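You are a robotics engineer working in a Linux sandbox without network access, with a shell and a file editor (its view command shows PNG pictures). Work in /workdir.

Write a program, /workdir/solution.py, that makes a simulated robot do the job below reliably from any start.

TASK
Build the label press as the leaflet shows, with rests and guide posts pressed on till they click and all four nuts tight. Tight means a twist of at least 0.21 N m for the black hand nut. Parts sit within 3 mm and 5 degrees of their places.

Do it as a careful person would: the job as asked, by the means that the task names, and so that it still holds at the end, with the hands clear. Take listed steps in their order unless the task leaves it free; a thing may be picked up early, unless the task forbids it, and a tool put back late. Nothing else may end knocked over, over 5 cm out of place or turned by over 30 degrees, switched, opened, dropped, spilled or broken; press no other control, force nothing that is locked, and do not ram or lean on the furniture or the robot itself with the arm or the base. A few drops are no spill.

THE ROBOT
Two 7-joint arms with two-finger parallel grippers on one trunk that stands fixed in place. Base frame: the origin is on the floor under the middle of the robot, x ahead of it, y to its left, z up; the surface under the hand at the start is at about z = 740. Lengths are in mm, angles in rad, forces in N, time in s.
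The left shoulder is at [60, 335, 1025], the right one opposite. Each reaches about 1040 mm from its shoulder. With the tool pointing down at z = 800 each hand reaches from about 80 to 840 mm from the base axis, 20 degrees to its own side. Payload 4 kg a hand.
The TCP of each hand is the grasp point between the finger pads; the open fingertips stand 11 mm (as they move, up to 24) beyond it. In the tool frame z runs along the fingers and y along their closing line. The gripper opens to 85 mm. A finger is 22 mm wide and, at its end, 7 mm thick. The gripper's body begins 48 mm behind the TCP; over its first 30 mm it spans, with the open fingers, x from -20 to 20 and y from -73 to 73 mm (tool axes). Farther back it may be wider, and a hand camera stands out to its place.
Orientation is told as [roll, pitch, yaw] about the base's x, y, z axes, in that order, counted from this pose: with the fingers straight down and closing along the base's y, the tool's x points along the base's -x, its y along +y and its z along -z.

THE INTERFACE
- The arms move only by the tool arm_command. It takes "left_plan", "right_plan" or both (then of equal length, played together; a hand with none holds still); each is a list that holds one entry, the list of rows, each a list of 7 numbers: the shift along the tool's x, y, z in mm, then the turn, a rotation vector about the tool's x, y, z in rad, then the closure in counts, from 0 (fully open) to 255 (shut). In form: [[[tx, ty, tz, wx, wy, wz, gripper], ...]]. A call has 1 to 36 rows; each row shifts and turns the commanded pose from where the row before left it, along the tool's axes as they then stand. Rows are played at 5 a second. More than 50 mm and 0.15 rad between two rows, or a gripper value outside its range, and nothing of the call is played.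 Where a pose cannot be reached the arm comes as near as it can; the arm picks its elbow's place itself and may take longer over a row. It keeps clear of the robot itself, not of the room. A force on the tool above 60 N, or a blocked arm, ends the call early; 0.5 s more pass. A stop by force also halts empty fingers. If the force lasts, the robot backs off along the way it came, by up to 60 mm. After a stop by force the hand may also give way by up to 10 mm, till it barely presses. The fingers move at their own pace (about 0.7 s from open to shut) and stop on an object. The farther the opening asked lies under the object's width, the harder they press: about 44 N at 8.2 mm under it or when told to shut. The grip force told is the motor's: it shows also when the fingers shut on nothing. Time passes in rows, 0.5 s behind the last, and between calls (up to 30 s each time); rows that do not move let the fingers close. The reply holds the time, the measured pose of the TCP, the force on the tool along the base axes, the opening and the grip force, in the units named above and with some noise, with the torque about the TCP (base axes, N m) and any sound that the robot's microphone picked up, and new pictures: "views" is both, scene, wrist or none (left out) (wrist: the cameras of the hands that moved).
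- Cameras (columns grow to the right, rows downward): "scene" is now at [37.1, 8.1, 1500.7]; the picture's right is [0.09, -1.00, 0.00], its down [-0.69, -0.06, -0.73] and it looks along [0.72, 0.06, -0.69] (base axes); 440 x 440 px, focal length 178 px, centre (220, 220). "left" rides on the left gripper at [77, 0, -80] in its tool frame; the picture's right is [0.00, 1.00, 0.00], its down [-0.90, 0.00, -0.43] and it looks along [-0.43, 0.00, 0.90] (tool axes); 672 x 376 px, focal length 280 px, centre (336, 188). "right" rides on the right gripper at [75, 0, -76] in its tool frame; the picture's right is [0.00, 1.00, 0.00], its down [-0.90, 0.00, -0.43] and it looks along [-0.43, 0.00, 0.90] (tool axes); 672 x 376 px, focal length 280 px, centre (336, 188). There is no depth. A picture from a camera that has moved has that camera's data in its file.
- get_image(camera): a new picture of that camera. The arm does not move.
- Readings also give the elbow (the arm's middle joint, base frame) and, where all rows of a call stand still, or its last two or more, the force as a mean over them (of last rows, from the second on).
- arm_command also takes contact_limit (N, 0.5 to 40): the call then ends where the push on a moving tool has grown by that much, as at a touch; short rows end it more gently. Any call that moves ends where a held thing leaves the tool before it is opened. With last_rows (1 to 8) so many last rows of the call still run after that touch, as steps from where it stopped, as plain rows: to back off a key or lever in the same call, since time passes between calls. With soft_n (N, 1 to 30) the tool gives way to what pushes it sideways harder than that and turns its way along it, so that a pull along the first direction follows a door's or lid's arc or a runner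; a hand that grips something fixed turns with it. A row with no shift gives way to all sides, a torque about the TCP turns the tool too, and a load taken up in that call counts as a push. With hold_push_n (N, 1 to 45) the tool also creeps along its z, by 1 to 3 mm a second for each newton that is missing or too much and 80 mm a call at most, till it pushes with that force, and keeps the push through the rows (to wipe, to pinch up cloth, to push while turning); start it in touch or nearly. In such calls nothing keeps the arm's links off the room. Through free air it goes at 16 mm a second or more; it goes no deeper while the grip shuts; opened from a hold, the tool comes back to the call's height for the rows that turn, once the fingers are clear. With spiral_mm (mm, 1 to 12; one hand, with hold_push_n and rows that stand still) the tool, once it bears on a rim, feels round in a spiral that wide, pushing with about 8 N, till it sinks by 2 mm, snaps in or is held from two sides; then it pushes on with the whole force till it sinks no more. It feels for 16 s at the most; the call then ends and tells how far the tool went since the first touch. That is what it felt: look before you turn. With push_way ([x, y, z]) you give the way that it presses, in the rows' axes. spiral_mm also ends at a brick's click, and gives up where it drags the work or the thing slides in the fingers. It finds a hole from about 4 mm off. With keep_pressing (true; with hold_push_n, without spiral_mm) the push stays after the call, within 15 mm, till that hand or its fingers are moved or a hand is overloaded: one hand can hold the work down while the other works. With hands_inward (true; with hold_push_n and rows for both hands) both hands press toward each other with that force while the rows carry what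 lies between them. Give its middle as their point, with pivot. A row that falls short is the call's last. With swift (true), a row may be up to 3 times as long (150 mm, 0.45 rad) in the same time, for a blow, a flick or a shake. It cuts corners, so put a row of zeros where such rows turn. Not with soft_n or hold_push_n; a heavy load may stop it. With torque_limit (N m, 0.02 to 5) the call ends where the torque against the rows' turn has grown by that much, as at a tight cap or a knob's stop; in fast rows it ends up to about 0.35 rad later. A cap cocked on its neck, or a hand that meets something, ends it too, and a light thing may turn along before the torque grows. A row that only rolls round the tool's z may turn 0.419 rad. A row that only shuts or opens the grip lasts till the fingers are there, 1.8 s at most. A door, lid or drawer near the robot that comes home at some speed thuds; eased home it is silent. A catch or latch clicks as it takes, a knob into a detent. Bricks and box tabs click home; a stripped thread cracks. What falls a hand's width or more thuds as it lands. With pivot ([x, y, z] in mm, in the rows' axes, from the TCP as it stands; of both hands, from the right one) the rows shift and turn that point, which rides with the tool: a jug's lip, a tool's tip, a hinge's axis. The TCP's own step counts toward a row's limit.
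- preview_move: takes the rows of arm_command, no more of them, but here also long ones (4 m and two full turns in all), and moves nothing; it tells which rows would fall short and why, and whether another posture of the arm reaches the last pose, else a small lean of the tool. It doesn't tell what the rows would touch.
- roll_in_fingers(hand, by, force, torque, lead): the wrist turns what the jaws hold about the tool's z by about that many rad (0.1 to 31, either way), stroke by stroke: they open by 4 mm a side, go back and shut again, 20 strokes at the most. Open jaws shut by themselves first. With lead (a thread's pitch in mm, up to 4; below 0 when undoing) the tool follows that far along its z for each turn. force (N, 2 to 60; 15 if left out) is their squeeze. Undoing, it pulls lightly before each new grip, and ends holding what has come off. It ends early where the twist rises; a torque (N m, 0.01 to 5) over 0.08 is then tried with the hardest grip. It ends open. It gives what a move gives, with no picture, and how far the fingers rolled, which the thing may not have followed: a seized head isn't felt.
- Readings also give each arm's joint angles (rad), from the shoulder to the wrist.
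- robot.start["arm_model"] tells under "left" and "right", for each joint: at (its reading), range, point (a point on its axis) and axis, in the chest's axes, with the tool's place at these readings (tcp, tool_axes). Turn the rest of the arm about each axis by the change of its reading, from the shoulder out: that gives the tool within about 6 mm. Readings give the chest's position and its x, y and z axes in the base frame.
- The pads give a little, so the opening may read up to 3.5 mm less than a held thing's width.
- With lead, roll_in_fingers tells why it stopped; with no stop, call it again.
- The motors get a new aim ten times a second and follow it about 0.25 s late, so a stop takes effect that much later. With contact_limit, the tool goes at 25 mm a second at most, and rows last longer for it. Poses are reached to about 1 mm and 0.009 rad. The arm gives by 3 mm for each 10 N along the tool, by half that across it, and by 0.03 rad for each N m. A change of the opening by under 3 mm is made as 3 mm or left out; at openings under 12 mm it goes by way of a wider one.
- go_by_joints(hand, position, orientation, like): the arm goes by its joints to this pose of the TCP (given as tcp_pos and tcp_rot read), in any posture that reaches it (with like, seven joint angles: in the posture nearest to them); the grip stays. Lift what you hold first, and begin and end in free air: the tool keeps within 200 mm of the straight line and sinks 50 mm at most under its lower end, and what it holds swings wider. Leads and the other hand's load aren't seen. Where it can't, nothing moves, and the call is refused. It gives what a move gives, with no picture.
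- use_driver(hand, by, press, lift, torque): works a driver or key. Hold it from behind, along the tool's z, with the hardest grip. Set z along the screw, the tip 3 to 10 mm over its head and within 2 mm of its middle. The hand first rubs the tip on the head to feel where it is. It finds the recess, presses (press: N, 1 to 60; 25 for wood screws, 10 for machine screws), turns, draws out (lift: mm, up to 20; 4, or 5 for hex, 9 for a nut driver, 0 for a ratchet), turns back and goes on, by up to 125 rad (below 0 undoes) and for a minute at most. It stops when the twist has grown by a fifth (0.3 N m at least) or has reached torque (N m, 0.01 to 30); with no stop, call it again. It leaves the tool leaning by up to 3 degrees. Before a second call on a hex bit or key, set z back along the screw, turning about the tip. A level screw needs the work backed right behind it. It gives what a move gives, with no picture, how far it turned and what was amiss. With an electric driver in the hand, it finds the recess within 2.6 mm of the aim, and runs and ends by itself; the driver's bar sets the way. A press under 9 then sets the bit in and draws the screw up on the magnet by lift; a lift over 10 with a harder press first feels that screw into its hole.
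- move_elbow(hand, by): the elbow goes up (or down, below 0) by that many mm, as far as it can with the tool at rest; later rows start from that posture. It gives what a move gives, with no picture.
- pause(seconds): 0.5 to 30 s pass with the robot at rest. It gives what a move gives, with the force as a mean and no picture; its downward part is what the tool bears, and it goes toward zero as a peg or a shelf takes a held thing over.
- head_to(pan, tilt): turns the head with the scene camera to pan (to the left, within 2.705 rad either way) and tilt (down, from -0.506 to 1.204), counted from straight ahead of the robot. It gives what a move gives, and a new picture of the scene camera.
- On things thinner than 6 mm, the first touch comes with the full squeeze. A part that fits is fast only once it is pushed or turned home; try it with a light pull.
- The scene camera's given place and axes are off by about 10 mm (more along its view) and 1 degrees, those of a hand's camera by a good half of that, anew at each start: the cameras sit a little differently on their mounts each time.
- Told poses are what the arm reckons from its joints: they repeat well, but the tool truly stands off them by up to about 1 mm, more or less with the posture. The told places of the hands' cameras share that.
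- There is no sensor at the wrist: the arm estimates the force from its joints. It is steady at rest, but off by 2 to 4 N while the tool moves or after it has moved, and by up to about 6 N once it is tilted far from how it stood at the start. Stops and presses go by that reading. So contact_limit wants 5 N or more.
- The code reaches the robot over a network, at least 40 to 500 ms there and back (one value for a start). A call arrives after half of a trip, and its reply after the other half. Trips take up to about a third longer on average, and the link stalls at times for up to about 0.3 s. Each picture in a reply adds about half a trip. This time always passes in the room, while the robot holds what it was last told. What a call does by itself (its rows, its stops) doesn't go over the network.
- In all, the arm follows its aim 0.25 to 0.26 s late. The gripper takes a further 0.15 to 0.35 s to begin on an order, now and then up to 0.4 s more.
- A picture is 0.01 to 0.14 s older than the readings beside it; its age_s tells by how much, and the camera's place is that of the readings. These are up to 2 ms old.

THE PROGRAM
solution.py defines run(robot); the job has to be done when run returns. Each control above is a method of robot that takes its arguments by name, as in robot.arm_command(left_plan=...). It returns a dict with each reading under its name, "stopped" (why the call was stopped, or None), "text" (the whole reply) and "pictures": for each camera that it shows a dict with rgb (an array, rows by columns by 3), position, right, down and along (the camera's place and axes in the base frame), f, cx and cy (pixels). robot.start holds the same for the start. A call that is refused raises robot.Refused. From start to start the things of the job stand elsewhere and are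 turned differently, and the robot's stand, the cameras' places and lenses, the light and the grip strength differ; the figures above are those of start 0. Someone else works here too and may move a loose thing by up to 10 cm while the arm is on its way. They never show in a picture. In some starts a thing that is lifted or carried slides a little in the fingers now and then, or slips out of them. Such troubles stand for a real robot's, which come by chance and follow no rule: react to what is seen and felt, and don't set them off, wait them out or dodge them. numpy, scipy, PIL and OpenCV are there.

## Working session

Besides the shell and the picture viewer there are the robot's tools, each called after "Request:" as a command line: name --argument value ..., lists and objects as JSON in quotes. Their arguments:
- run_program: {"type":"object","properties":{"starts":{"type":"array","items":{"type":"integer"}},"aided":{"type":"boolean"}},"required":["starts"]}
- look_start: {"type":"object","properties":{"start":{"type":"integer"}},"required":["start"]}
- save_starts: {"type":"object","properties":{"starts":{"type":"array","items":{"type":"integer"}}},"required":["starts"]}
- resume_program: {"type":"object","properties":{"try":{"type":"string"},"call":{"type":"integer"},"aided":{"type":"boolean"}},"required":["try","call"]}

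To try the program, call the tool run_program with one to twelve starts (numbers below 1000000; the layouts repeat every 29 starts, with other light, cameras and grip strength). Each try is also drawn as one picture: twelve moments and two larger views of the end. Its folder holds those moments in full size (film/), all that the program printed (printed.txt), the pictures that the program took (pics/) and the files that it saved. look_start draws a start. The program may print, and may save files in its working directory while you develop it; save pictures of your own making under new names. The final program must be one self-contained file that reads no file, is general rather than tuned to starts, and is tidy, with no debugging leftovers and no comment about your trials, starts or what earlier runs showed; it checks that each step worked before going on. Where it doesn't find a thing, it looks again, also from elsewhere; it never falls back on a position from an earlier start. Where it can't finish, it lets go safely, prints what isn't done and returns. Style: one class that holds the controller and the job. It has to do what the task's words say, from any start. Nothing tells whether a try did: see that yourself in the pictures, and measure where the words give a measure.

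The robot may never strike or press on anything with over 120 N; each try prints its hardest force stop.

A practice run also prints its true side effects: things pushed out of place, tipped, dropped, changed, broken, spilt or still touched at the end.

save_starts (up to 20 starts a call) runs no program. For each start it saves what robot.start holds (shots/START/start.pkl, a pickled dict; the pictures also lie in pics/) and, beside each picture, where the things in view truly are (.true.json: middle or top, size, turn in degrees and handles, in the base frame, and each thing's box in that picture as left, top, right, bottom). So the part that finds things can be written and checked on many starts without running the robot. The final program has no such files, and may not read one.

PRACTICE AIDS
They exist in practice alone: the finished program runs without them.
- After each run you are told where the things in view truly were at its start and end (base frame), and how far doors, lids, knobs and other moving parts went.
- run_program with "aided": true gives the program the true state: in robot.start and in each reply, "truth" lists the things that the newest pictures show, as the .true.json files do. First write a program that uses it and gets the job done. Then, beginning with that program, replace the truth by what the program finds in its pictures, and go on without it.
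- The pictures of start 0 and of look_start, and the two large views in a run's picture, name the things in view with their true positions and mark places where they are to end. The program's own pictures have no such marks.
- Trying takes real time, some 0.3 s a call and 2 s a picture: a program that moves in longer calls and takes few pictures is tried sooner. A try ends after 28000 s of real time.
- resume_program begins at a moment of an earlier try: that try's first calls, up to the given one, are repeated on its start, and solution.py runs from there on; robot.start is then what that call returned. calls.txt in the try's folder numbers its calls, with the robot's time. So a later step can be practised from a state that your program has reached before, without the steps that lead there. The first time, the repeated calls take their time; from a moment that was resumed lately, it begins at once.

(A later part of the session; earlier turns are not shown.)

View /workdir/v/a.png

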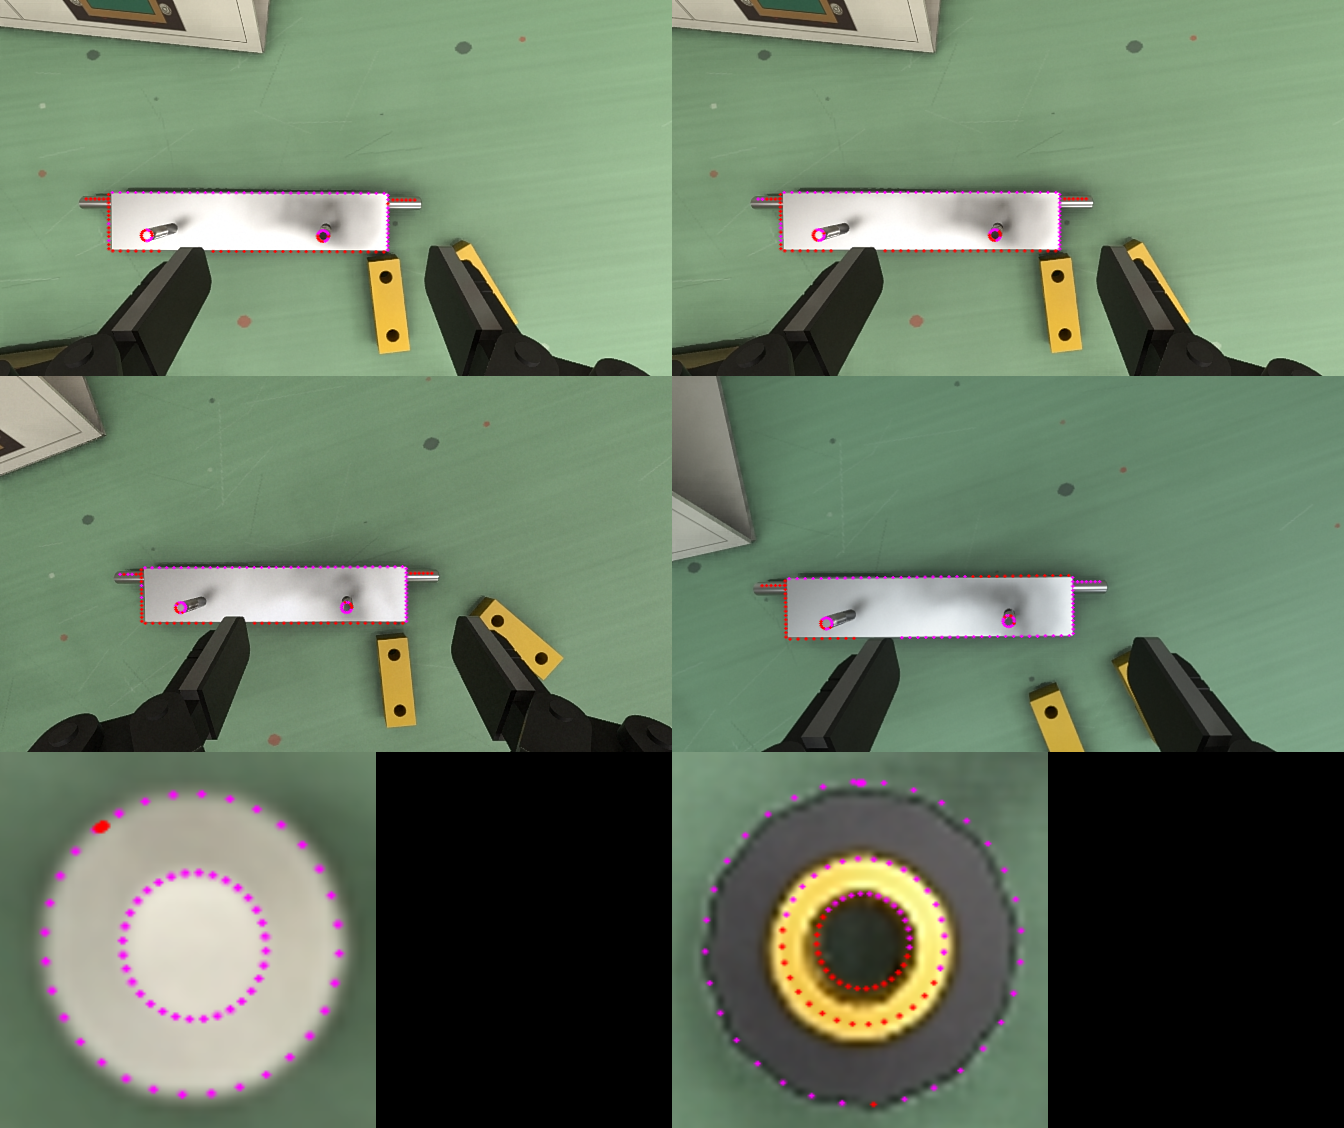

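```bash
cd /workdir && ls && wc -l src/*.py && cat src/h_2_hands.py
```

```text
b2.txt
body.txt
body_roll.txt
build.sh
cal0L.npy
dev.py
devwrap.py
e1.py
e2.py
e3.py
ev.py
fake.py
fix0.pkl
fix7.pkl
geo.py
lg.sh
lib0.py
lib1.py
m1.py
m10.py
m11.py
m12.py
m13.py
m14.py
m15.py
m16.py
m17.py
m18.py
m19.py
m2.py
m20.py
m21.py
m22.py
m23.py
m24.py
m25.py
m26.py
m27.py
m28.py
m29.py
m3.py
m30.py
m31.py
m32.py
m33.py
m34.py
m35.py
m36.py
m4.py
m40.py
m41.py
m42.py
m43.py
m44.py
m45.py
m46.py
m47.py
m48.py
m49.py
m5.py
m6.py
m7.py
m8.py
m9.pkl
m9.py
mk.sh
mkres.py
mont.py
pics
runs
shots
sm.sh
solution.py
src
src_v1
src_v2
src_v3
src_v4
src_v5
src_v6
src_v7
start0
t1.py
t_grip.py
t_leaf.py
t_res.py
t_slip.py
tab.py
tr.py
v
   93 src/a_geom.py
  197 src/b_shapes.py
  113 src/c_parts.py
  172 src/d_fit.py
  268 src/e_find.py
  147 src/f_arm.py
  119 src/g_ctl.py
  153 src/h_1_look.py
  238 src/h_2_hands.py
  293 src/h_3_job.py
 1793 total
    # ------------------------------------------------------------ picking up and setting down
    # A plan has the part, the hand, the width gripped, the opening to come with, and the tool's
    # pose in the part's frame; once the part is taken, held is the part's pose in the tool's.

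    def obstacles(self, form, frame, but=None):
        """The points around a part's pose that the hand might meet."""
        points = points_of(self.things(but))
        points = points[points[:, 2] > lowest(form, frame) + 2]
        return points[norm(points - frame[:3, 3]) < 320]

    def variety(self):
        """A random cost that lets other grips have their turn after some have missed."""
        return 15 * self.misses * self.chance.random()

    def plan(self, part, goal, leans=LEANS):
        """The best plan to bring an upright part to the goal, or None. Any turn that leaves
        the part the same will do at either end, but it is rather not swung end for end."""
        form, plans = part.form, []
        here, there = (self.obstacles(form, frame, part) for frame in (part.frame, goal))
        turns = np.arange(0, 2 * np.pi - 0.01, form.period)
        swings = yaw_of(goal) - yaw_of(part.frame) + np.subtract.outer(turns, turns)
        detours = 30 * (np.abs(wrap(swings)) > rad(100))
        for hand, grip, lean in product(SIDE, form.grips, leans):
            tool, width = grip_pose(grip, lean), grip[4]
            drops = turn_costs(hand, goal, turns, tool, width + 8, there)
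            for gap in (16, 9) if drops.min() < np.inf else ():
                picks = turn_costs(hand, part.frame, turns, tool, width + gap, here)
                costs = np.add.outer(drops, picks) + detours
                drop, pick = turns[list(np.unravel_index(costs.argmin(), costs.shape))]
                plans.append(SimpleNamespace(
                    cost=(costs.min() + 16 - gap + 8 * abs(lean - leans[0]) + 0.03 * width
                          + self.variety()),
                    part=part, hand=hand, width=width, opening=width + gap,
                    tool=flat(0, 0, 0, pick) @ tool, goal_turn=flat(0, 0, 0, drop - pick)))
        return cheapest(plans)

    def pick(self, plan):
        """Looks at the part from above and takes it; tells whether the hand now holds it."""
        hand, part, before = plan.hand, plan.part, plan.part.frame
        for height in np.arange(HOVER, 200, 25):
            lookout = raised(before @ plan.tool, height)
            edges = carry(inverse(lookout @ self.mount[hand]) @ before, part.form.edges[:, :3])
            if (np.abs(edges[:, :2]) < edges[:, 2:] * (1.05, 0.55)).all():
                break
        self.go_over(hand, lookout)
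        self.take_in(self.look(hand), part)
        return (not self.missing() and alike(before, part.frame, 12, 0.3)
                and awkwardness(hand, part.frame @ plan.tool, plan.opening,
                                self.obstacles(part.form, part.frame, part)) < np.inf
                and self.grasp(plan))

    def come_down(self, hand, tool, opening):
        """Brings the open fingers down round something; tells whether they got there."""
        self.aim[hand], self.closure[hand] = self.tool(hand), closure_for(opening)
        return not self.move(hand, raised(tool, 40)) and self.touch(hand, tool, 10, 4) < 3

    def grasp(self, plan):
        hand, part = plan.hand, plan.part
        if self.come_down(hand, part.frame @ plan.tool, plan.opening):
            self.set_jaws(hand, 0)
            if self.grips(plan):
                plan.held = inverse(self.tool(hand)) @ part.frame
                plan.held[1, 3] = inverse(plan.tool)[1, 3]           # the fingers centre it
                self.held, part.frame, self.misses = plan, None, 0
                return True
        self.misses += 1
        self.let_go(hand, plan.opening)
        self.lose(part, part.frame)
        return False

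    def grips(self, plan):
        return 0.7 * plan.width < self.opening(plan.hand) < plan.width + 4

    def let_go(self, hand, opening, height=HOVER):
        self.held = None
        self.set_jaws(hand, opening)
        self.move(hand, raised(self.aim[hand], height))

    def bring(self, plan, frame):
        """Carries the held part to a pose, just high enough to pass over everything."""
        hand = plan.hand
        start, goal = self.aim[hand], frame @ inverse(plan.held)
        load = points_of([(plan.part.form, plan.held), (hand_shape(round(plan.width)), np.eye(4))])
        across = skimming([within_reach(hand, tool) for tool in (start, *way(start, goal, 24))],
                          load, self.things(but=plan.part))
        tools = way(start, across[0], 20) + across[1:] + way(across[-1], goal, 20) + [goal]
        stopped = self.play({hand: [within_reach(hand, tool) for tool in tools]})
        if stopped == SHORT:
            self.settle(hand)
        if stopped:
            raise RuntimeError(f"the {plan.part.form.name} could not be carried to its place")

    def put_down(self, plan, spot):
        """Sets the held part down on the table."""
        self.bring(plan, raised(spot, CLEARANCE))
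        self.take_in(self.look(plan.hand))
        left = self.touch(plan.hand, raised(spot, -4) @ inverse(plan.held), 8, 2) - 4
        self.let_go(plan.hand, plan.opening)
        plan.part.frame = spot
        if abs(left) > 3 or tilt_of(spot) > 0.1:
            self.lose(plan.part, spot)

    def free_spots(self, part, near, stances, keep_clear=(), room=35):
        """Poses on the table with room around them for a part, the nearest first."""
        things = self.things(but=part) + list(keep_clear)
        places = [(x, y) for x in range(560, 860, 25) for y in range(-500, 501, 25)]
        for place, stance in product(sorted(places, key=lambda at: norm(at - near[:2])), stances):
            spot = pose((*place, 0), stance[:3, :3])
            spot = raised(spot, TABLE - lowest(part.form, spot))
            points = carry(spot, surface_of(part.form)[::5])
            if points[:, 0].min() > self.edge + 35 and all(
                    distance_to(*thing, points) > room for thing in things):
                yield spot

    def set_aside(self, part, near, keep_clear=(), suits=None):
        """Moves a loose part to the nearest spot that suits; tells whether there is one."""
        stances = [flat(0, 0, 0, yaw) for yaw in np.arange(0, part.form.period - 0.01, QUARTER)]
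        for spot in islice(self.free_spots(part, near, stances, keep_clear), 300):
            plan = (suits is None or suits(spot)) and self.plan(part, spot)
            if plan:
                if self.pick(plan):
                    self.put_down(plan, spot @ plan.goal_turn)
                return True
        return False

    def take(self, form, goal, leans):
        """Picks up a part of this kind that can be brought to the goal; gives the plan.
        One that no hand can bring there directly is first set down within reach."""
        def suits(spot):
            return self.plan(SimpleNamespace(form=form, frame=spot), goal, leans)

        for _ in range(8):
            self.account_for_parts()
            parts = sorted(self.loose(form), key=lambda part: norm((part.frame - goal)[:2, 3]))
            parts = [part for part in parts if lowest(form, part.frame) > TABLE + 5] or parts
            plan = cheapest(self.plan(part, goal, leans) for part in parts)
            if plan and self.pick(plan):
                return plan
            if not plan and not any(self.set_aside(part, goal[:3, 3], (), suits) for part in parts):
                self.stand_up(parts[0])
        raise RuntimeError(f"a {form.name} could not be picked up")

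    # ------------------------------------------------------------ parts that have fallen

    def turning_grips(self, part, frame, lean, new_lean):
        """Plans to take a part at one lean that make it more upright at another, if it differs."""
        form, here = part.form, self.obstacles(part.form, frame, part)
        for hand, gap, (tool, width, aside) in product(
                SIDE, (14, 8), level_grips(form, frame, lean, new_lean)):
            held = inverse(tool) @ frame
            stance = tool_pose((0, 0, 0), 0, new_lean) @ held
            useful = lean == new_lean or stance[2, 2] > frame[2, 2] + 0.5
            cost = awkwardness(hand, tool, width + gap, here) if useful else np.inf
            if cost < np.inf:
                height = carry(stance, middle_of(form))[2] - lowest(form, stance)
                yield SimpleNamespace(
                    cost=cost - gap + 30 * aside + height + self.variety(),
                    part=part, hand=hand, width=width, opening=width + gap, tool=inverse(held),
                    stances=[flat(0, 0, 0, rad(turn)) @ stance for turn in (0, -80, 80)])

    def plan_turn(self, part, lean, new_lean):
        """The best plan to take a part at one lean and set it down at another, or None.
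        A spot is preferred at which the part is upright or can be turned further."""
        def promising(spot):
            spot = levelled(part.form, spot)
            return tilt_of(spot) < 0.05 or any(
                any(self.turning_grips(part, spot, *leans)) for leans in QUARTER_TURNS)

        for plan in sorted(self.turning_grips(part, part.frame, lean, new_lean),
                           key=lambda plan: plan.cost):
            near = np.array([610, 335 * SIDE[plan.hand]])
            spots = [spot for spot in islice(self.free_spots(part, near, plan.stances, room=50), 30)
                     if awkwardness(plan.hand, spot @ plan.tool, plan.opening,
                                    self.obstacles(part.form, spot, part)) < np.inf]
            if spots:
                plan.spot = next(filter(promising, spots), spots[0])
                return plan
        return None

    def stand_up(self, part):
        """Gives a part a quarter turn toward upright. If it leans or lies too awkwardly for
        that, just lays it down in the open, or else takes a neighbour out of the way."""
        plan = None
        if alike(part.frame, levelled(part.form, part.frame), 1, 0.01):
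            plan = cheapest(self.plan_turn(part, *leans) for leans in QUARTER_TURNS)
        plan = plan or cheapest(self.plan_turn(part, lean, lean) for lean in (*LEANS, rad(50), 0))
        if not plan:
            return self.make_room(part)
        self.go_over(plan.hand, raised(part.frame @ plan.tool, HOVER))
        if self.grasp(plan):
            self.put_down(plan, plan.spot)
            self.lose(part, plan.spot)
            if plan.width < 12 and abs(plan.spot[2, 2]) < 0.5:
                self.lay_flat(plan)
        self.settle(plan.hand)

    def lay_flat(self, plan):
        """Nudges a thin part that has been set down on its edge over onto its face."""
        hand, tool = plan.hand, plan.spot @ plan.tool
        top = carry(plan.spot, surface_of(plan.part.form))[:, 2].max()
        tool = raised(tool, top - 6 - lowest(hand_shape(round(plan.opening)), tool))
        away = tool[:3, 1] * np.sign(tool[:2, 1] @ (1, 0.5 * SIDE[hand]))
        self.move(hand, tool, shifted(tool, away * (15 + (top - TABLE) / 2)), contact_limit=15)
        self.let_go(hand, plan.opening)

    def make_room(self, part):
        """Sets aside the nearest of the loose parts that stand close to this one, or else
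        slides the board away from it."""
        def gap(form, frame):
            return distance_to(form, frame, points_of([(part.form, part.frame)]))

        for other in sorted(self.loose(), key=lambda other: gap(other.form, other.frame)):
            if (other is not part and gap(other.form, other.frame) < 30
                    and tilt_of(other.frame) < 0.05 and self.set_aside(other, other.frame[:3, 3])):
                return
        goals = [shifted(self.board, (x, y, 0)) for x, y in product((0, -45, 45), repeat=2)]
        goals = [goal for goal in goals if 92 < goal[0, 3] - self.edge < 320
                 and not any(other is part for other in self.in_the_way(goal))]
        if goals and gap(BOARD, self.board) < 25 and lowest(part.form, part.frame) < TABLE + 5:
            self.clear_or_slide(goals)
            self.lose(part, part.frame)
            return
        self.lose(part, part.frame)
        raise RuntimeError(f"a {part.form.name} lies where it cannot be gripped")

    def account_for_parts(self):
        """Finds the parts that are missing and stands up those that have fallen over."""
        for _ in range(len(self.parts) + 8):
            toppled = [part for part in self.loose()
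                       if tilt_of(part.frame) > (0.05 if part.form.tumbles else 0.6)]
            if self.missing():
                self.find(self.missing()[0])
            elif toppled:
                self.stand_up(toppled[0])
            else:
                return
        raise RuntimeError("a part keeps falling over")
```

```bash
cd /workdir && cat src/h_1_look.py && cat src/e_find.py
```

```text
    # ------------------------------------------------------------ looking

    def look(self, hand):
        picture = self.robot.get_image(camera=hand)["pictures"][hand]
        told = camera_pose(picture)
        return SimpleNamespace(
            image=cv2.GaussianBlur(picture["rgb"].astype(np.float32), (0, 0), 0.6),
            f=picture["f"], centre=np.array([picture["cx"], picture["cy"]]) - 0.5, grain=4.0,
            told=told, camera=told @ self.offset[hand], tool=self.tool(hand),
            opening=self.opening(hand), tensor=None, masks=None)

    def look_at(self, hand, target, distance, heading=0.0, lean=LEAN):
        """Looks at the target with the hand's camera, or from as near to there as it can."""
        tool = tool_pose((0, 0, 0), heading, lean)
        tool = shifted(tool, target - carry(tool @ self.mount[hand], (0, 0, distance)))
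        self.go_over(hand, within_reach(hand, at_least(tool, 848), REACH - 10))
        return self.look(hand)

    def look_round(self, point):
        """Close views of a point from above and from three sides."""
        hand = "left" if point[1] > 0 else "right"
        views = [self.look_at(hand, point, 220, bearing(hand, point) + rad(heading), rad(lean))
                 for heading, lean in ((0, 25), (-65, 55), (0, 0), (65, 55))]
        self.settle(hand)
        return views

    def loose(self, form=None):
        return [part for part in self.parts
                if part.frame is not None and (form is None or part.form is form)]

    def fitted(self):
        return [part for part in self.parts if part.place is not None]

    def filled(self, place):
        return any(alike(part.place, place, 1, 1) for part in self.fitted())

    def missing(self):
        return [part for part in self.parts if part.frame is None and part.place is None
                and not (self.held and self.held.part is part)]

    def things(self, but=None):
        """The board and all the known parts, each as (shape, pose)."""
        poses = [(part, self.board @ part.place) for part in self.fitted()]
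        poses += [(part, part.frame) for part in self.loose()]
        if self.held:
            poses.append((self.held.part, self.tool(self.held.hand) @ self.held.held))
        return [(BOARD, self.board)] + [(part.form, frame) for part, frame in poses
                                        if part is not but]

    def lose(self, part, frame, fallen=True):
        """Notes that a part is somewhere near the frame; a fallen one may lie in any way."""
        part.frame, part.place, part.last, part.fallen = None, None, frame[:3, 3], fallen

    def take_in(self, view, wanted=None):
        """Brings the poses of the loose parts up to date; the wanted one has to show."""
        for part in self.loose():
            others = self.things(but=part)
            if part is wanted or shows_whole(view, part.form, part.frame, others):
                share, frame = confirm(view, part.form, part.frame, 7, others, 0.62)
                if share:
                    part.frame = frame
                elif part is wanted or colour_share(view, part.form, part.frame, others) < 0.15:
                    self.lose(part, part.frame, fallen=False)
        for form in PARTS:
            parts = [part for part in self.missing() if part.form is form and not part.fallen]
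            for frame in detect(view, form, self.things()) if parts else ():
                if parts and not any(overlap((form, frame), thing) for thing in self.things()):
                    parts.pop(0).frame = frame

    def look_closely(self, part, point):
        """Makes out from several sides whether, and how, a missing part lies near a point."""
        views = self.look_round(point)
        if distance_to(BOARD, self.board, np.array([point])) < 40:
            with suppress(RuntimeError):
                self.see_board(views[0])
        frame = detect_fallen(views, part.form, point, self.things())
        if frame is not None:
            part.frame, part.fallen = frame, False

    def find(self, part):
        """Looks for a missing part, first where it last was, then all over the table."""
        spots = np.array([(x, y, TABLE) for x in (620, 820) for y in range(-500, 501, 200)])
        if part.last is not None:
            spots = [part.last, *sorted(spots, key=lambda spot: norm(spot - part.last))]
        tried = []
        for closely, spot in product((True,) if part.fallen else (False, True), spots):
            hand = "left" if spot[1] > 0 else "right"
            view = self.look_at(hand, spot, 290, -0.4 * SIDE[hand] * closely)
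            self.take_in(view)
            points = places_to_try(view, part.form, spot, self.things()) if closely else []
            for point in points + [spot] * (closely and spot is part.last):
                if part.frame is None and all(norm(point - other) > 25 for other in tried):
                    tried.append(point)
                    self.look_closely(part, point)
            if part.frame is not None:
                return
        raise RuntimeError(f"a {part.form.name} cannot be found")

    def calibrate(self, hand):
        """Finds the board, and from several views of it how the camera truly sits on the hand."""
        side = SIDE[hand]
        for x, y in ((770, 0), (680, 0), (770, 150), (770, -150)):
            view = self.look_at(hand, (x, y, BOARD_TOP), 290, rad(-15) * side)
            board = detect_board(view)
            if board is not None:
                break
        else:
            raise RuntimeError("the board cannot be found")
        views, matches = [], []
        for ahead, distance, heading, lean in ((0, 0, 0, 0), (-30, 200, -70, 25), (0, 220, 20, 45),
                                               (-40, 190, -30, 8), (0, 190, -20, 30)):
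            if distance:
                view = self.look_at(hand, board[:3, 3] + (ahead, 0, 0), distance,
                                    rad(heading) * side, rad(lean))
            frame, share, _ = sight_board(view, board, (-0.02, 0, 0.02))
            if share > 0.8:
                views.append(view)
                matches.append(match_edges(view, BOARD, frame, (), 1.5))
                self.offset[hand], board = solve_mount(views, matches, on_table(board))
        errors = [np.median(np.abs(misfit(view, match, board, view.told @ self.offset[hand])))
                  for view, match in zip(views, matches)]
        if len(views) < 3 or max(errors) > 1.5:
            raise RuntimeError(f"the {hand} camera could not be calibrated")
        self.board = self.board_home = on_table(board)

    def survey(self):
        """Finds the board, the table's edge and the parts."""
        for hand in SIDE:
            self.settle(hand)
        for hand, side in SIDE.items():
            self.calibrate(hand)
            for x, y, heading in ((600, 60, -20), (620, 360, 0), (810, 330, 0)):
                view = self.look_at(hand, (x, y * side, TABLE), 290, rad(heading) * side)
                self.take_in(view)
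                if x < 700:
                    self.edge = min(self.edge, table_edge(view))

    def see_board(self, view, others=(), reach=12):
        """The board's pose as this view shows it, with all that is fitted to it."""
        press = merged([(BOARD, np.zeros(3))]
                       + [(part.form, part.place[:3, 3]) for part in self.fitted()])
        spread = (3, 3, 1, 0.004, 0.004, 0.02)
        frame, share, count = fit([view], press, self.board, spread, others, (6, 4, 3, 2, 1.5))
        if share < 0.6:
            turned = [self.board @ flat(0, 0, 0, turn)
                      for turn in np.arange(-reach // 4, reach // 4 + 1) * 0.015]
            frame = search(view, press, turned, reach, others)
            frame, share, count = fit([view], press, frame, spread, others)
        if share < 0.5 or count < 40:
            raise RuntimeError("the board is not where it was")
        self.board = on_table(frame)
        return frame

# ---------------------------------------------------------------- finding parts by colour

def colour_masks(view):
    """One mask for each colour of part, with the light's cast and level taken from the table."""
    if view.masks is None:
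        r, g, b = np.moveaxis(view.image + 1, 2, 0)
        table = (r < 0.92 * g) & (r > 0.62 * g) & (b < 0.95 * g) & (b > 0.62 * g) & (g > 60)
        level = np.median(view.image[table], 0) if table.mean() > 0.01 else (120, 152, 117)
        r, g, b = 0.79 * r / level[0], g / level[1], 0.77 * b / level[2]
        grey = (np.abs(r / g - 1.02) < 0.13) & (np.abs(b / g - 0.98) < 0.16)
        yellow = (r > 0.85 * g) & (r < 1.7 * g) & (b < 0.62 * g) & (b < 0.5 * r) & (g > 0.25)
        masks = {
            "table": table,
            "brown": (r > 1.12 * g) & (r < 1.7 * g) & (b > 0.7 * g) & (g < 0.9) & (g > 0.15),
            "wood": (r > 1.1 * g) & (r < 1.6 * g) & (b < 0.8 * g) & (b > 0.35 * g) & (g > 0.45),
            "steel": grey & (g > 0.45),
            "white": grey & (g > 0.8),
            "yellow": yellow,
            "brass": yellow | ((r > 0.9 * g) & (b < 1.1 * g) & (g > 0.9)),
            "blue": (b > 1.25 * g) & (b > 1.6 * r),
            "red": (r > 1.9 * g) & (r > 0.15),
            "black": ((grey & (g < 0.75)) | (np.maximum(r, g) < 0.3)) & (r < 1.22 * b),
        }
        view.masks = {name: mask.astype(np.float32) for name, mask in masks.items()}
        enclosed = cv2.morphologyEx(view.masks["black"], cv2.MORPH_CLOSE, np.ones((23, 23)))
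        view.masks["black"][yellow & (enclosed > 0)] = 1          # a nut's brass middle
    return view.masks


def colour_share(view, form, frame, others=(), colour=None):
    """How much of what should show of a shape has this colour, or else its own."""
    points = surface_of(body_of(form))
    points = points[~hidden(form, points, carry(inverse(frame), view.camera[:3, 3]))]
    points = carry(frame, points)
    points = points[in_sight(view, points, others)]
    if not len(points):
        return 0.0
    return pick_up(colour_masks(view)[colour or form.colour], project(view, points)[None]).mean()


def lookalikes(view, form, things):
    """The pieces of the things that show in a shape's colour."""
    return [(piece, frame) for other, frame in things for piece in pieces_of(other)
            if other.colour == form.colour
            or colour_share(view, piece, frame, colour=form.colour) > 0.6]


def colour_peaks(view, form, level, others, count):
    """Poses on a level at which a shape's footprint covers its colour, best first."""
    size = radius_of(form)
    cell = max(1.5, size / 30)
    x0, x1, y0, y1 = TABLE_AREA
    grid = np.stack(np.meshgrid(np.arange(x0 - 50, x1, cell), np.arange(y0, y1, cell), [level],
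                                indexing="ij"), -1)[:, :, 0]
    pixels = project(view, grid)
    inside = ((pixels > 0) & (pixels < view.image.shape[1::-1])).all(2)
    if not inside.any():
        return []
    window = np.ix_(inside.any(1), inside.any(0))
    grid, pixels, inside = grid[window], pixels[window], inside[window]
    colour = pick_up(colour_masks(view)[form.colour], pixels) * (inside & (grid[..., 0] > x0))
    coloured = colour > 0
    colour[coloured] *= in_sight(view, grid[coloured], others)
    ticks = np.arange(-int(size / cell) - 3, int(size / cell) + 4) * cell
    below = np.stack(np.meshgrid(ticks, ticks, [-100], indexing="ij"), -1).reshape(-1, 3)
    yaws = np.arange(0, min(form.period, np.pi) - 0.01, ROUND if size < 40 else rad(6))
    scores = []
    for yaw in yaws:
        core = hidden(body_of(form), carry(flat(0, 0, 0, -yaw), below),
                      np.array([0, 0, 1e6]), slack=0).astype(np.float32).reshape(len(ticks), -1)
        rim = cv2.dilate(core, np.ones((7, 7))) - core
        scores.append(cv2.filter2D(colour, -1, core / core.sum() - 0.6 * rim / rim.sum(),
                                   borderType=cv2.BORDER_CONSTANT))
    score, best = np.max(scores, 0), np.argmax(scores, 0)
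    peaks = []
    while len(peaks) < count and score.max() > 0.25:
        at = np.unravel_index(score.argmax(), score.shape)
        peaks.append(flat(*grid[at], yaws[best[at]]))
        score[norm(grid - grid[at]) < max(12, 0.3 * size)] = 0
    return peaks


def refit(view, form, frame, reach, others=()):
    """A part at rest, looked for within reach mm of the frame; gives what fit gives."""
    about = pose(frame[:3, 3])
    step = 0 if form.period == ROUND and abs(frame[2, 2]) > 0.99 else 1.5 / radius_of(form)
    turns = np.arange(-3, 4) * step if step else [0]
    frames = [about @ flat(0, 0, 0, turn) @ inverse(about) @ frame for turn in turns]
    frame = search(view, form, frames, reach, others)
    return fit([view], form, frame, (3, 3, 0.2, 0, 0, step), others, about=pose(frame[:3, 3]))


def shows_whole(view, form, frame, others=()):
    """Whether a part would lie within the picture, near enough and mostly uncovered."""
    pixels, eye = project(view, carry(frame, form.edges[:, :3])), view.camera[:3, 3]
    points = carry(frame, inside_of(form))
    points = points[points[:, 2] >= np.median(points[:, 2])][::5]
    return (((pixels > 2) & (pixels < np.array(view.image.shape[1::-1]) - 3)).all()
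            and norm(frame[:2, 3] - eye[:2]) < eye[2] - frame[2, 3]
            and in_sight(view, points, others).mean() > 0.7)


def confirm(view, form, frame, reach, others=(), least=0.75):
    """The share of a part's edges that show near the frame (0 if it isn't there), and its pose."""
    frame, share, _ = refit(view, form, frame, reach, others)
    there = (share > least and shows_whole(view, form, frame, others)
             and (share > 0.9 or colour_share(view, form, frame, others) > 0.2))
    return share * there, frame


def detect(view, form, others=()):
    """The poses of the parts of a kind that the view shows upright on the table, best first."""
    found = [confirm(view, form, peak @ flat(0, 0, -form.face, turn), 6 + 0.15 * radius_of(form),
                     others)
             for peak in colour_peaks(view, form, TABLE + form.face, others, form.count + 3)
             for turn in ((0, np.pi) if form.period > np.pi else (0,))]
    return [frame for share, frame in sorted(found, key=lambda item: -item[0]) if share]


def stray_colour(view, form, things):
    """The mask of a shape's colour without the hand and the known parts of its kind.
    It counts half where some other known thing has that colour."""
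    mask = colour_masks(view)[form.colour].copy()
    points = on_level(view, np.c_[columns, rows], TABLE)
    new = in_sight(view, points, [thing for thing in things if thing[0] is form])
    mask[rows, columns] = (new * (points[:, 0] > TABLE_AREA[0])
                           * (0.5 + 0.5 * in_sight(view, points, lookalikes(view, form, things))))
    return cv2.GaussianBlur(cv2.morphologyEx(mask, cv2.MORPH_CLOSE, np.ones((5, 5))), (0, 0), 1.5)


def places_to_try(view, form, spot, things):
    """Points around a spot at which a part that has fallen may lie, the nearest first."""
    peaks = colour_peaks(view, form, TABLE + 10, lookalikes(view, form, things), 40)
    points = [peak[:3, 3] for peak in peaks if norm(peak[:2, 3] - spot[:2]) < 150
              and peak[0, 3] < 900 + radius_of(form)]
    return sorted(points[:3], key=lambda point: norm(point - spot))


def likely_poses(views, form, near, things):
    """Poses of any tilt near a place that suit a shape's colour and edges, best first.
    A swarm of random poses is shaken less and less, while the worse ones are dropped."""
    masks = [stray_colour(view, form, things) for view in views]
    chance, count, middle = np.random.default_rng(0), 20000, middle_of(form)
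    body = chance.choice(inside_of(form), 60) - middle
    ground = cv2.erode(height_map(things), np.ones((5, 5)))
    edges = chance.choice(form.edges, 80, False, form.edges[:, 7] / form.edges[:, 7].sum())

    def worth(places, turns, with_edges):
        axes, places = turns.transpose(0, 2, 1), places[:, None]
        points, total = body @ axes + places, 0
        for view, mask in zip(views, masks):
            total += pick_up(mask, project(view, points)).mean(1)
            if with_edges:
                eyes = ((view.camera[:3, 3] - places) @ turns + middle).repeat(len(edges), 1)
                behind = hidden(form, np.tile(edges[:, :3], (len(turns), 1)), np.vstack(eyes))
                match = edge_match(view, (edges[:, :3] - middle) @ axes + places,
                                   edges[:, 3:6] @ axes)
                total += 1.5 * (~behind.reshape(match.shape) * (match - 0.1)).mean(1)
        return total / len(views) - 0.5 * np.maximum(depths_in(ground, points), 0).mean(1)

    def shaken(turns, by):
        return Rotation.from_rotvec(chance.normal(0, by, (len(turns), 3))).as_matrix() @ turns

    places = chance.uniform((-50, -50, 0), (50, 50, 90), (count, 3)) + (*near[:2], TABLE)
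    tilts = chance.choice((0.1, 3 if form.tumbles else 0.4), (count, 1))
    turns = shaken(shaken(np.tile(np.eye(3), (count, 1, 1)), tilts), (0, 0, 10))
    for with_edges, steps, keeps in ((False, (10, 2), (3000, 500)), (True, (3, 0.4), (500, 40))):
        scores = worth(places, turns, with_edges)
        for step, keep in zip(np.geomspace(*steps, 40), np.geomspace(*keeps, 40)):
            best = np.argsort(-scores)[:int(keep)]
            places, turns, scores = places[best], turns[best], scores[best]
            new_places = places + chance.normal(0, step / 2, places.shape)
            new_turns = shaken(turns, step / radius_of(form))
            new_scores = worth(new_places, new_turns, with_edges)
            gain = new_scores > scores
            places[gain], turns[gain] = new_places[gain], new_turns[gain]
            scores[gain] = new_scores[gain]
    return [pose(places[i], turns[i]) @ pose(-middle)
            for i in np.argsort(-scores) if scores[i] > 0.3]


def levelled(form, frame):
    """The nearest pose in which a part lies flat on one of its faces."""
    up = frame[2, :3]
    on_its_side = form.period == ROUND and abs(up[2]) < 0.7
    face = up * ((1, 1, 0) if on_its_side else np.abs(up) == np.abs(up).max())
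    axis = np.cross(face / norm(face), up)
    return about_point(frame, middle_of(form), axis / np.sinc(np.arcsin(norm(axis)) / np.pi))


def grounded(form, frame):
    """The pose set onto the table or the board, if it is nearly there."""
    gap = min((lowest(form, frame) - level for level in (TABLE, BOARD_TOP)), key=abs)
    return raised(frame, -gap) if -5 < gap < 3 else frame


def socket_shows(view, frame):
    """Above 0 where a dark socket shows in a part's underside, below 0 where it should and
    does not; 0 where the underside is turned away."""
    eye = carry(inverse(frame), view.camera[:3, 3])
    points = carry(frame, [(0, 0, 0), (7, 0, 0), (-7, 0, 0), (0, 7, 0), (0, -7, 0)])
    mouth, *rim = pick_up(view.image, project(view, points)[None])[0].sum(1) + 1
    return (eye[2] < -0.2 * norm(eye)) * max(0.8 - mouth / np.median(rim), -0.3)


def detect_fallen(views, form, near, things):
    """The pose of a part that lies in any way near a place, or None."""
    middle, size, starts = middle_of(form), radius_of(form), []

    def tried(start):
        frame, share, count = fit(views, form, start, (5, 5, 5, *[4 / size] * 3), things,
                                  about=pose(carry(start, middle)))
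        if lowest(form, frame) < TABLE - 5 or any(overlap((form, frame), it) for it in things):
            share = 0
        favour = 0.02 * frame[2, 2] + 0.4 * form.clicks * sum(socket_shows(view, frame)
                                                              for view in views)
        return (share > 0.7, (share - 0.6) * count * (1 + favour)), frame

    turns = [(0, 0, 0), (0, 0, 2)]
    if form.tumbles:
        turns = [(0, 0, 0), (2, 0, 0), (1, 0, 0), (-1, 0, 0), (0, 1, 0), (0, -1, 0)]
    for rough in likely_poses(views, form, near, things):
        if len(starts) < 48 and not any(alike(rough, start, 2, 2 / size) for start in starts):
            starts += [about_point(start, middle, QUARTER * np.array(turn))
                       for start in (rough, levelled(form, rough)) for turn in turns]
    if not starts:
        return None
    best = max(map(tried, starts), key=lambda item: item[0])
    starts = [grounded(form, levelled(form, best[1])) @ pose(shift)
              for shift in 2.5 * np.vstack([np.eye(3), -np.eye(3), np.zeros(3)])]
    (found, _), frame = max(best, *map(tried, starts), key=lambda item: item[0])
    if alike(frame, levelled(form, frame), 1e3, 1.5 / size):
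        frame = levelled(form, frame)
    return grounded(form, frame) if found else None


def table_edge(view):
    """The x at which the table begins."""
    x, y = view.camera[0, 3] + np.arange(-150, 0), view.camera[1, 3] + np.arange(-250, 251, 5)
    grid = np.stack(np.meshgrid(x, y, [TABLE], indexing="ij"), -1)[:, :, 0]
    share = pick_up(colour_masks(view)["table"], project(view, grid)).mean(1)
    return x[np.nonzero(share < 0.15 * share.max())[0].max(initial=0)]


def on_table(board):
    return flat(*board[:2, 3], BOARD_TOP, yaw_of(board))


def sight_board(view, guess, turns):
    """The board near the guess, as a camera shows it whose pose is only roughly known."""
    frames = [shifted(guess, (0, 0, z)) @ flat(0, 0, 0, turn)
              for z in range(-20, 21, 5) for turn in turns]
    frame = search(view, BOARD, frames, 20)
    return fit([view], BOARD, frame, (5, 5, 5, 0.02, 0.02, 0.02), (), (5, 4, 3, 2, 1.5))


def detect_board(view):
    """The board's pose, or None."""
    for peak in colour_peaks(view, BOARD, BOARD_TOP, (), 2):
        for quarters in (0, 2, 1, 3):
            frame, share, count = sight_board(view, peak @ flat(0, 0, 0, quarters * QUARTER),
                                              np.arange(-4, 5) * 0.02)
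            if share > 0.8 and count > 150:
                return on_table(frame)
    return None
```

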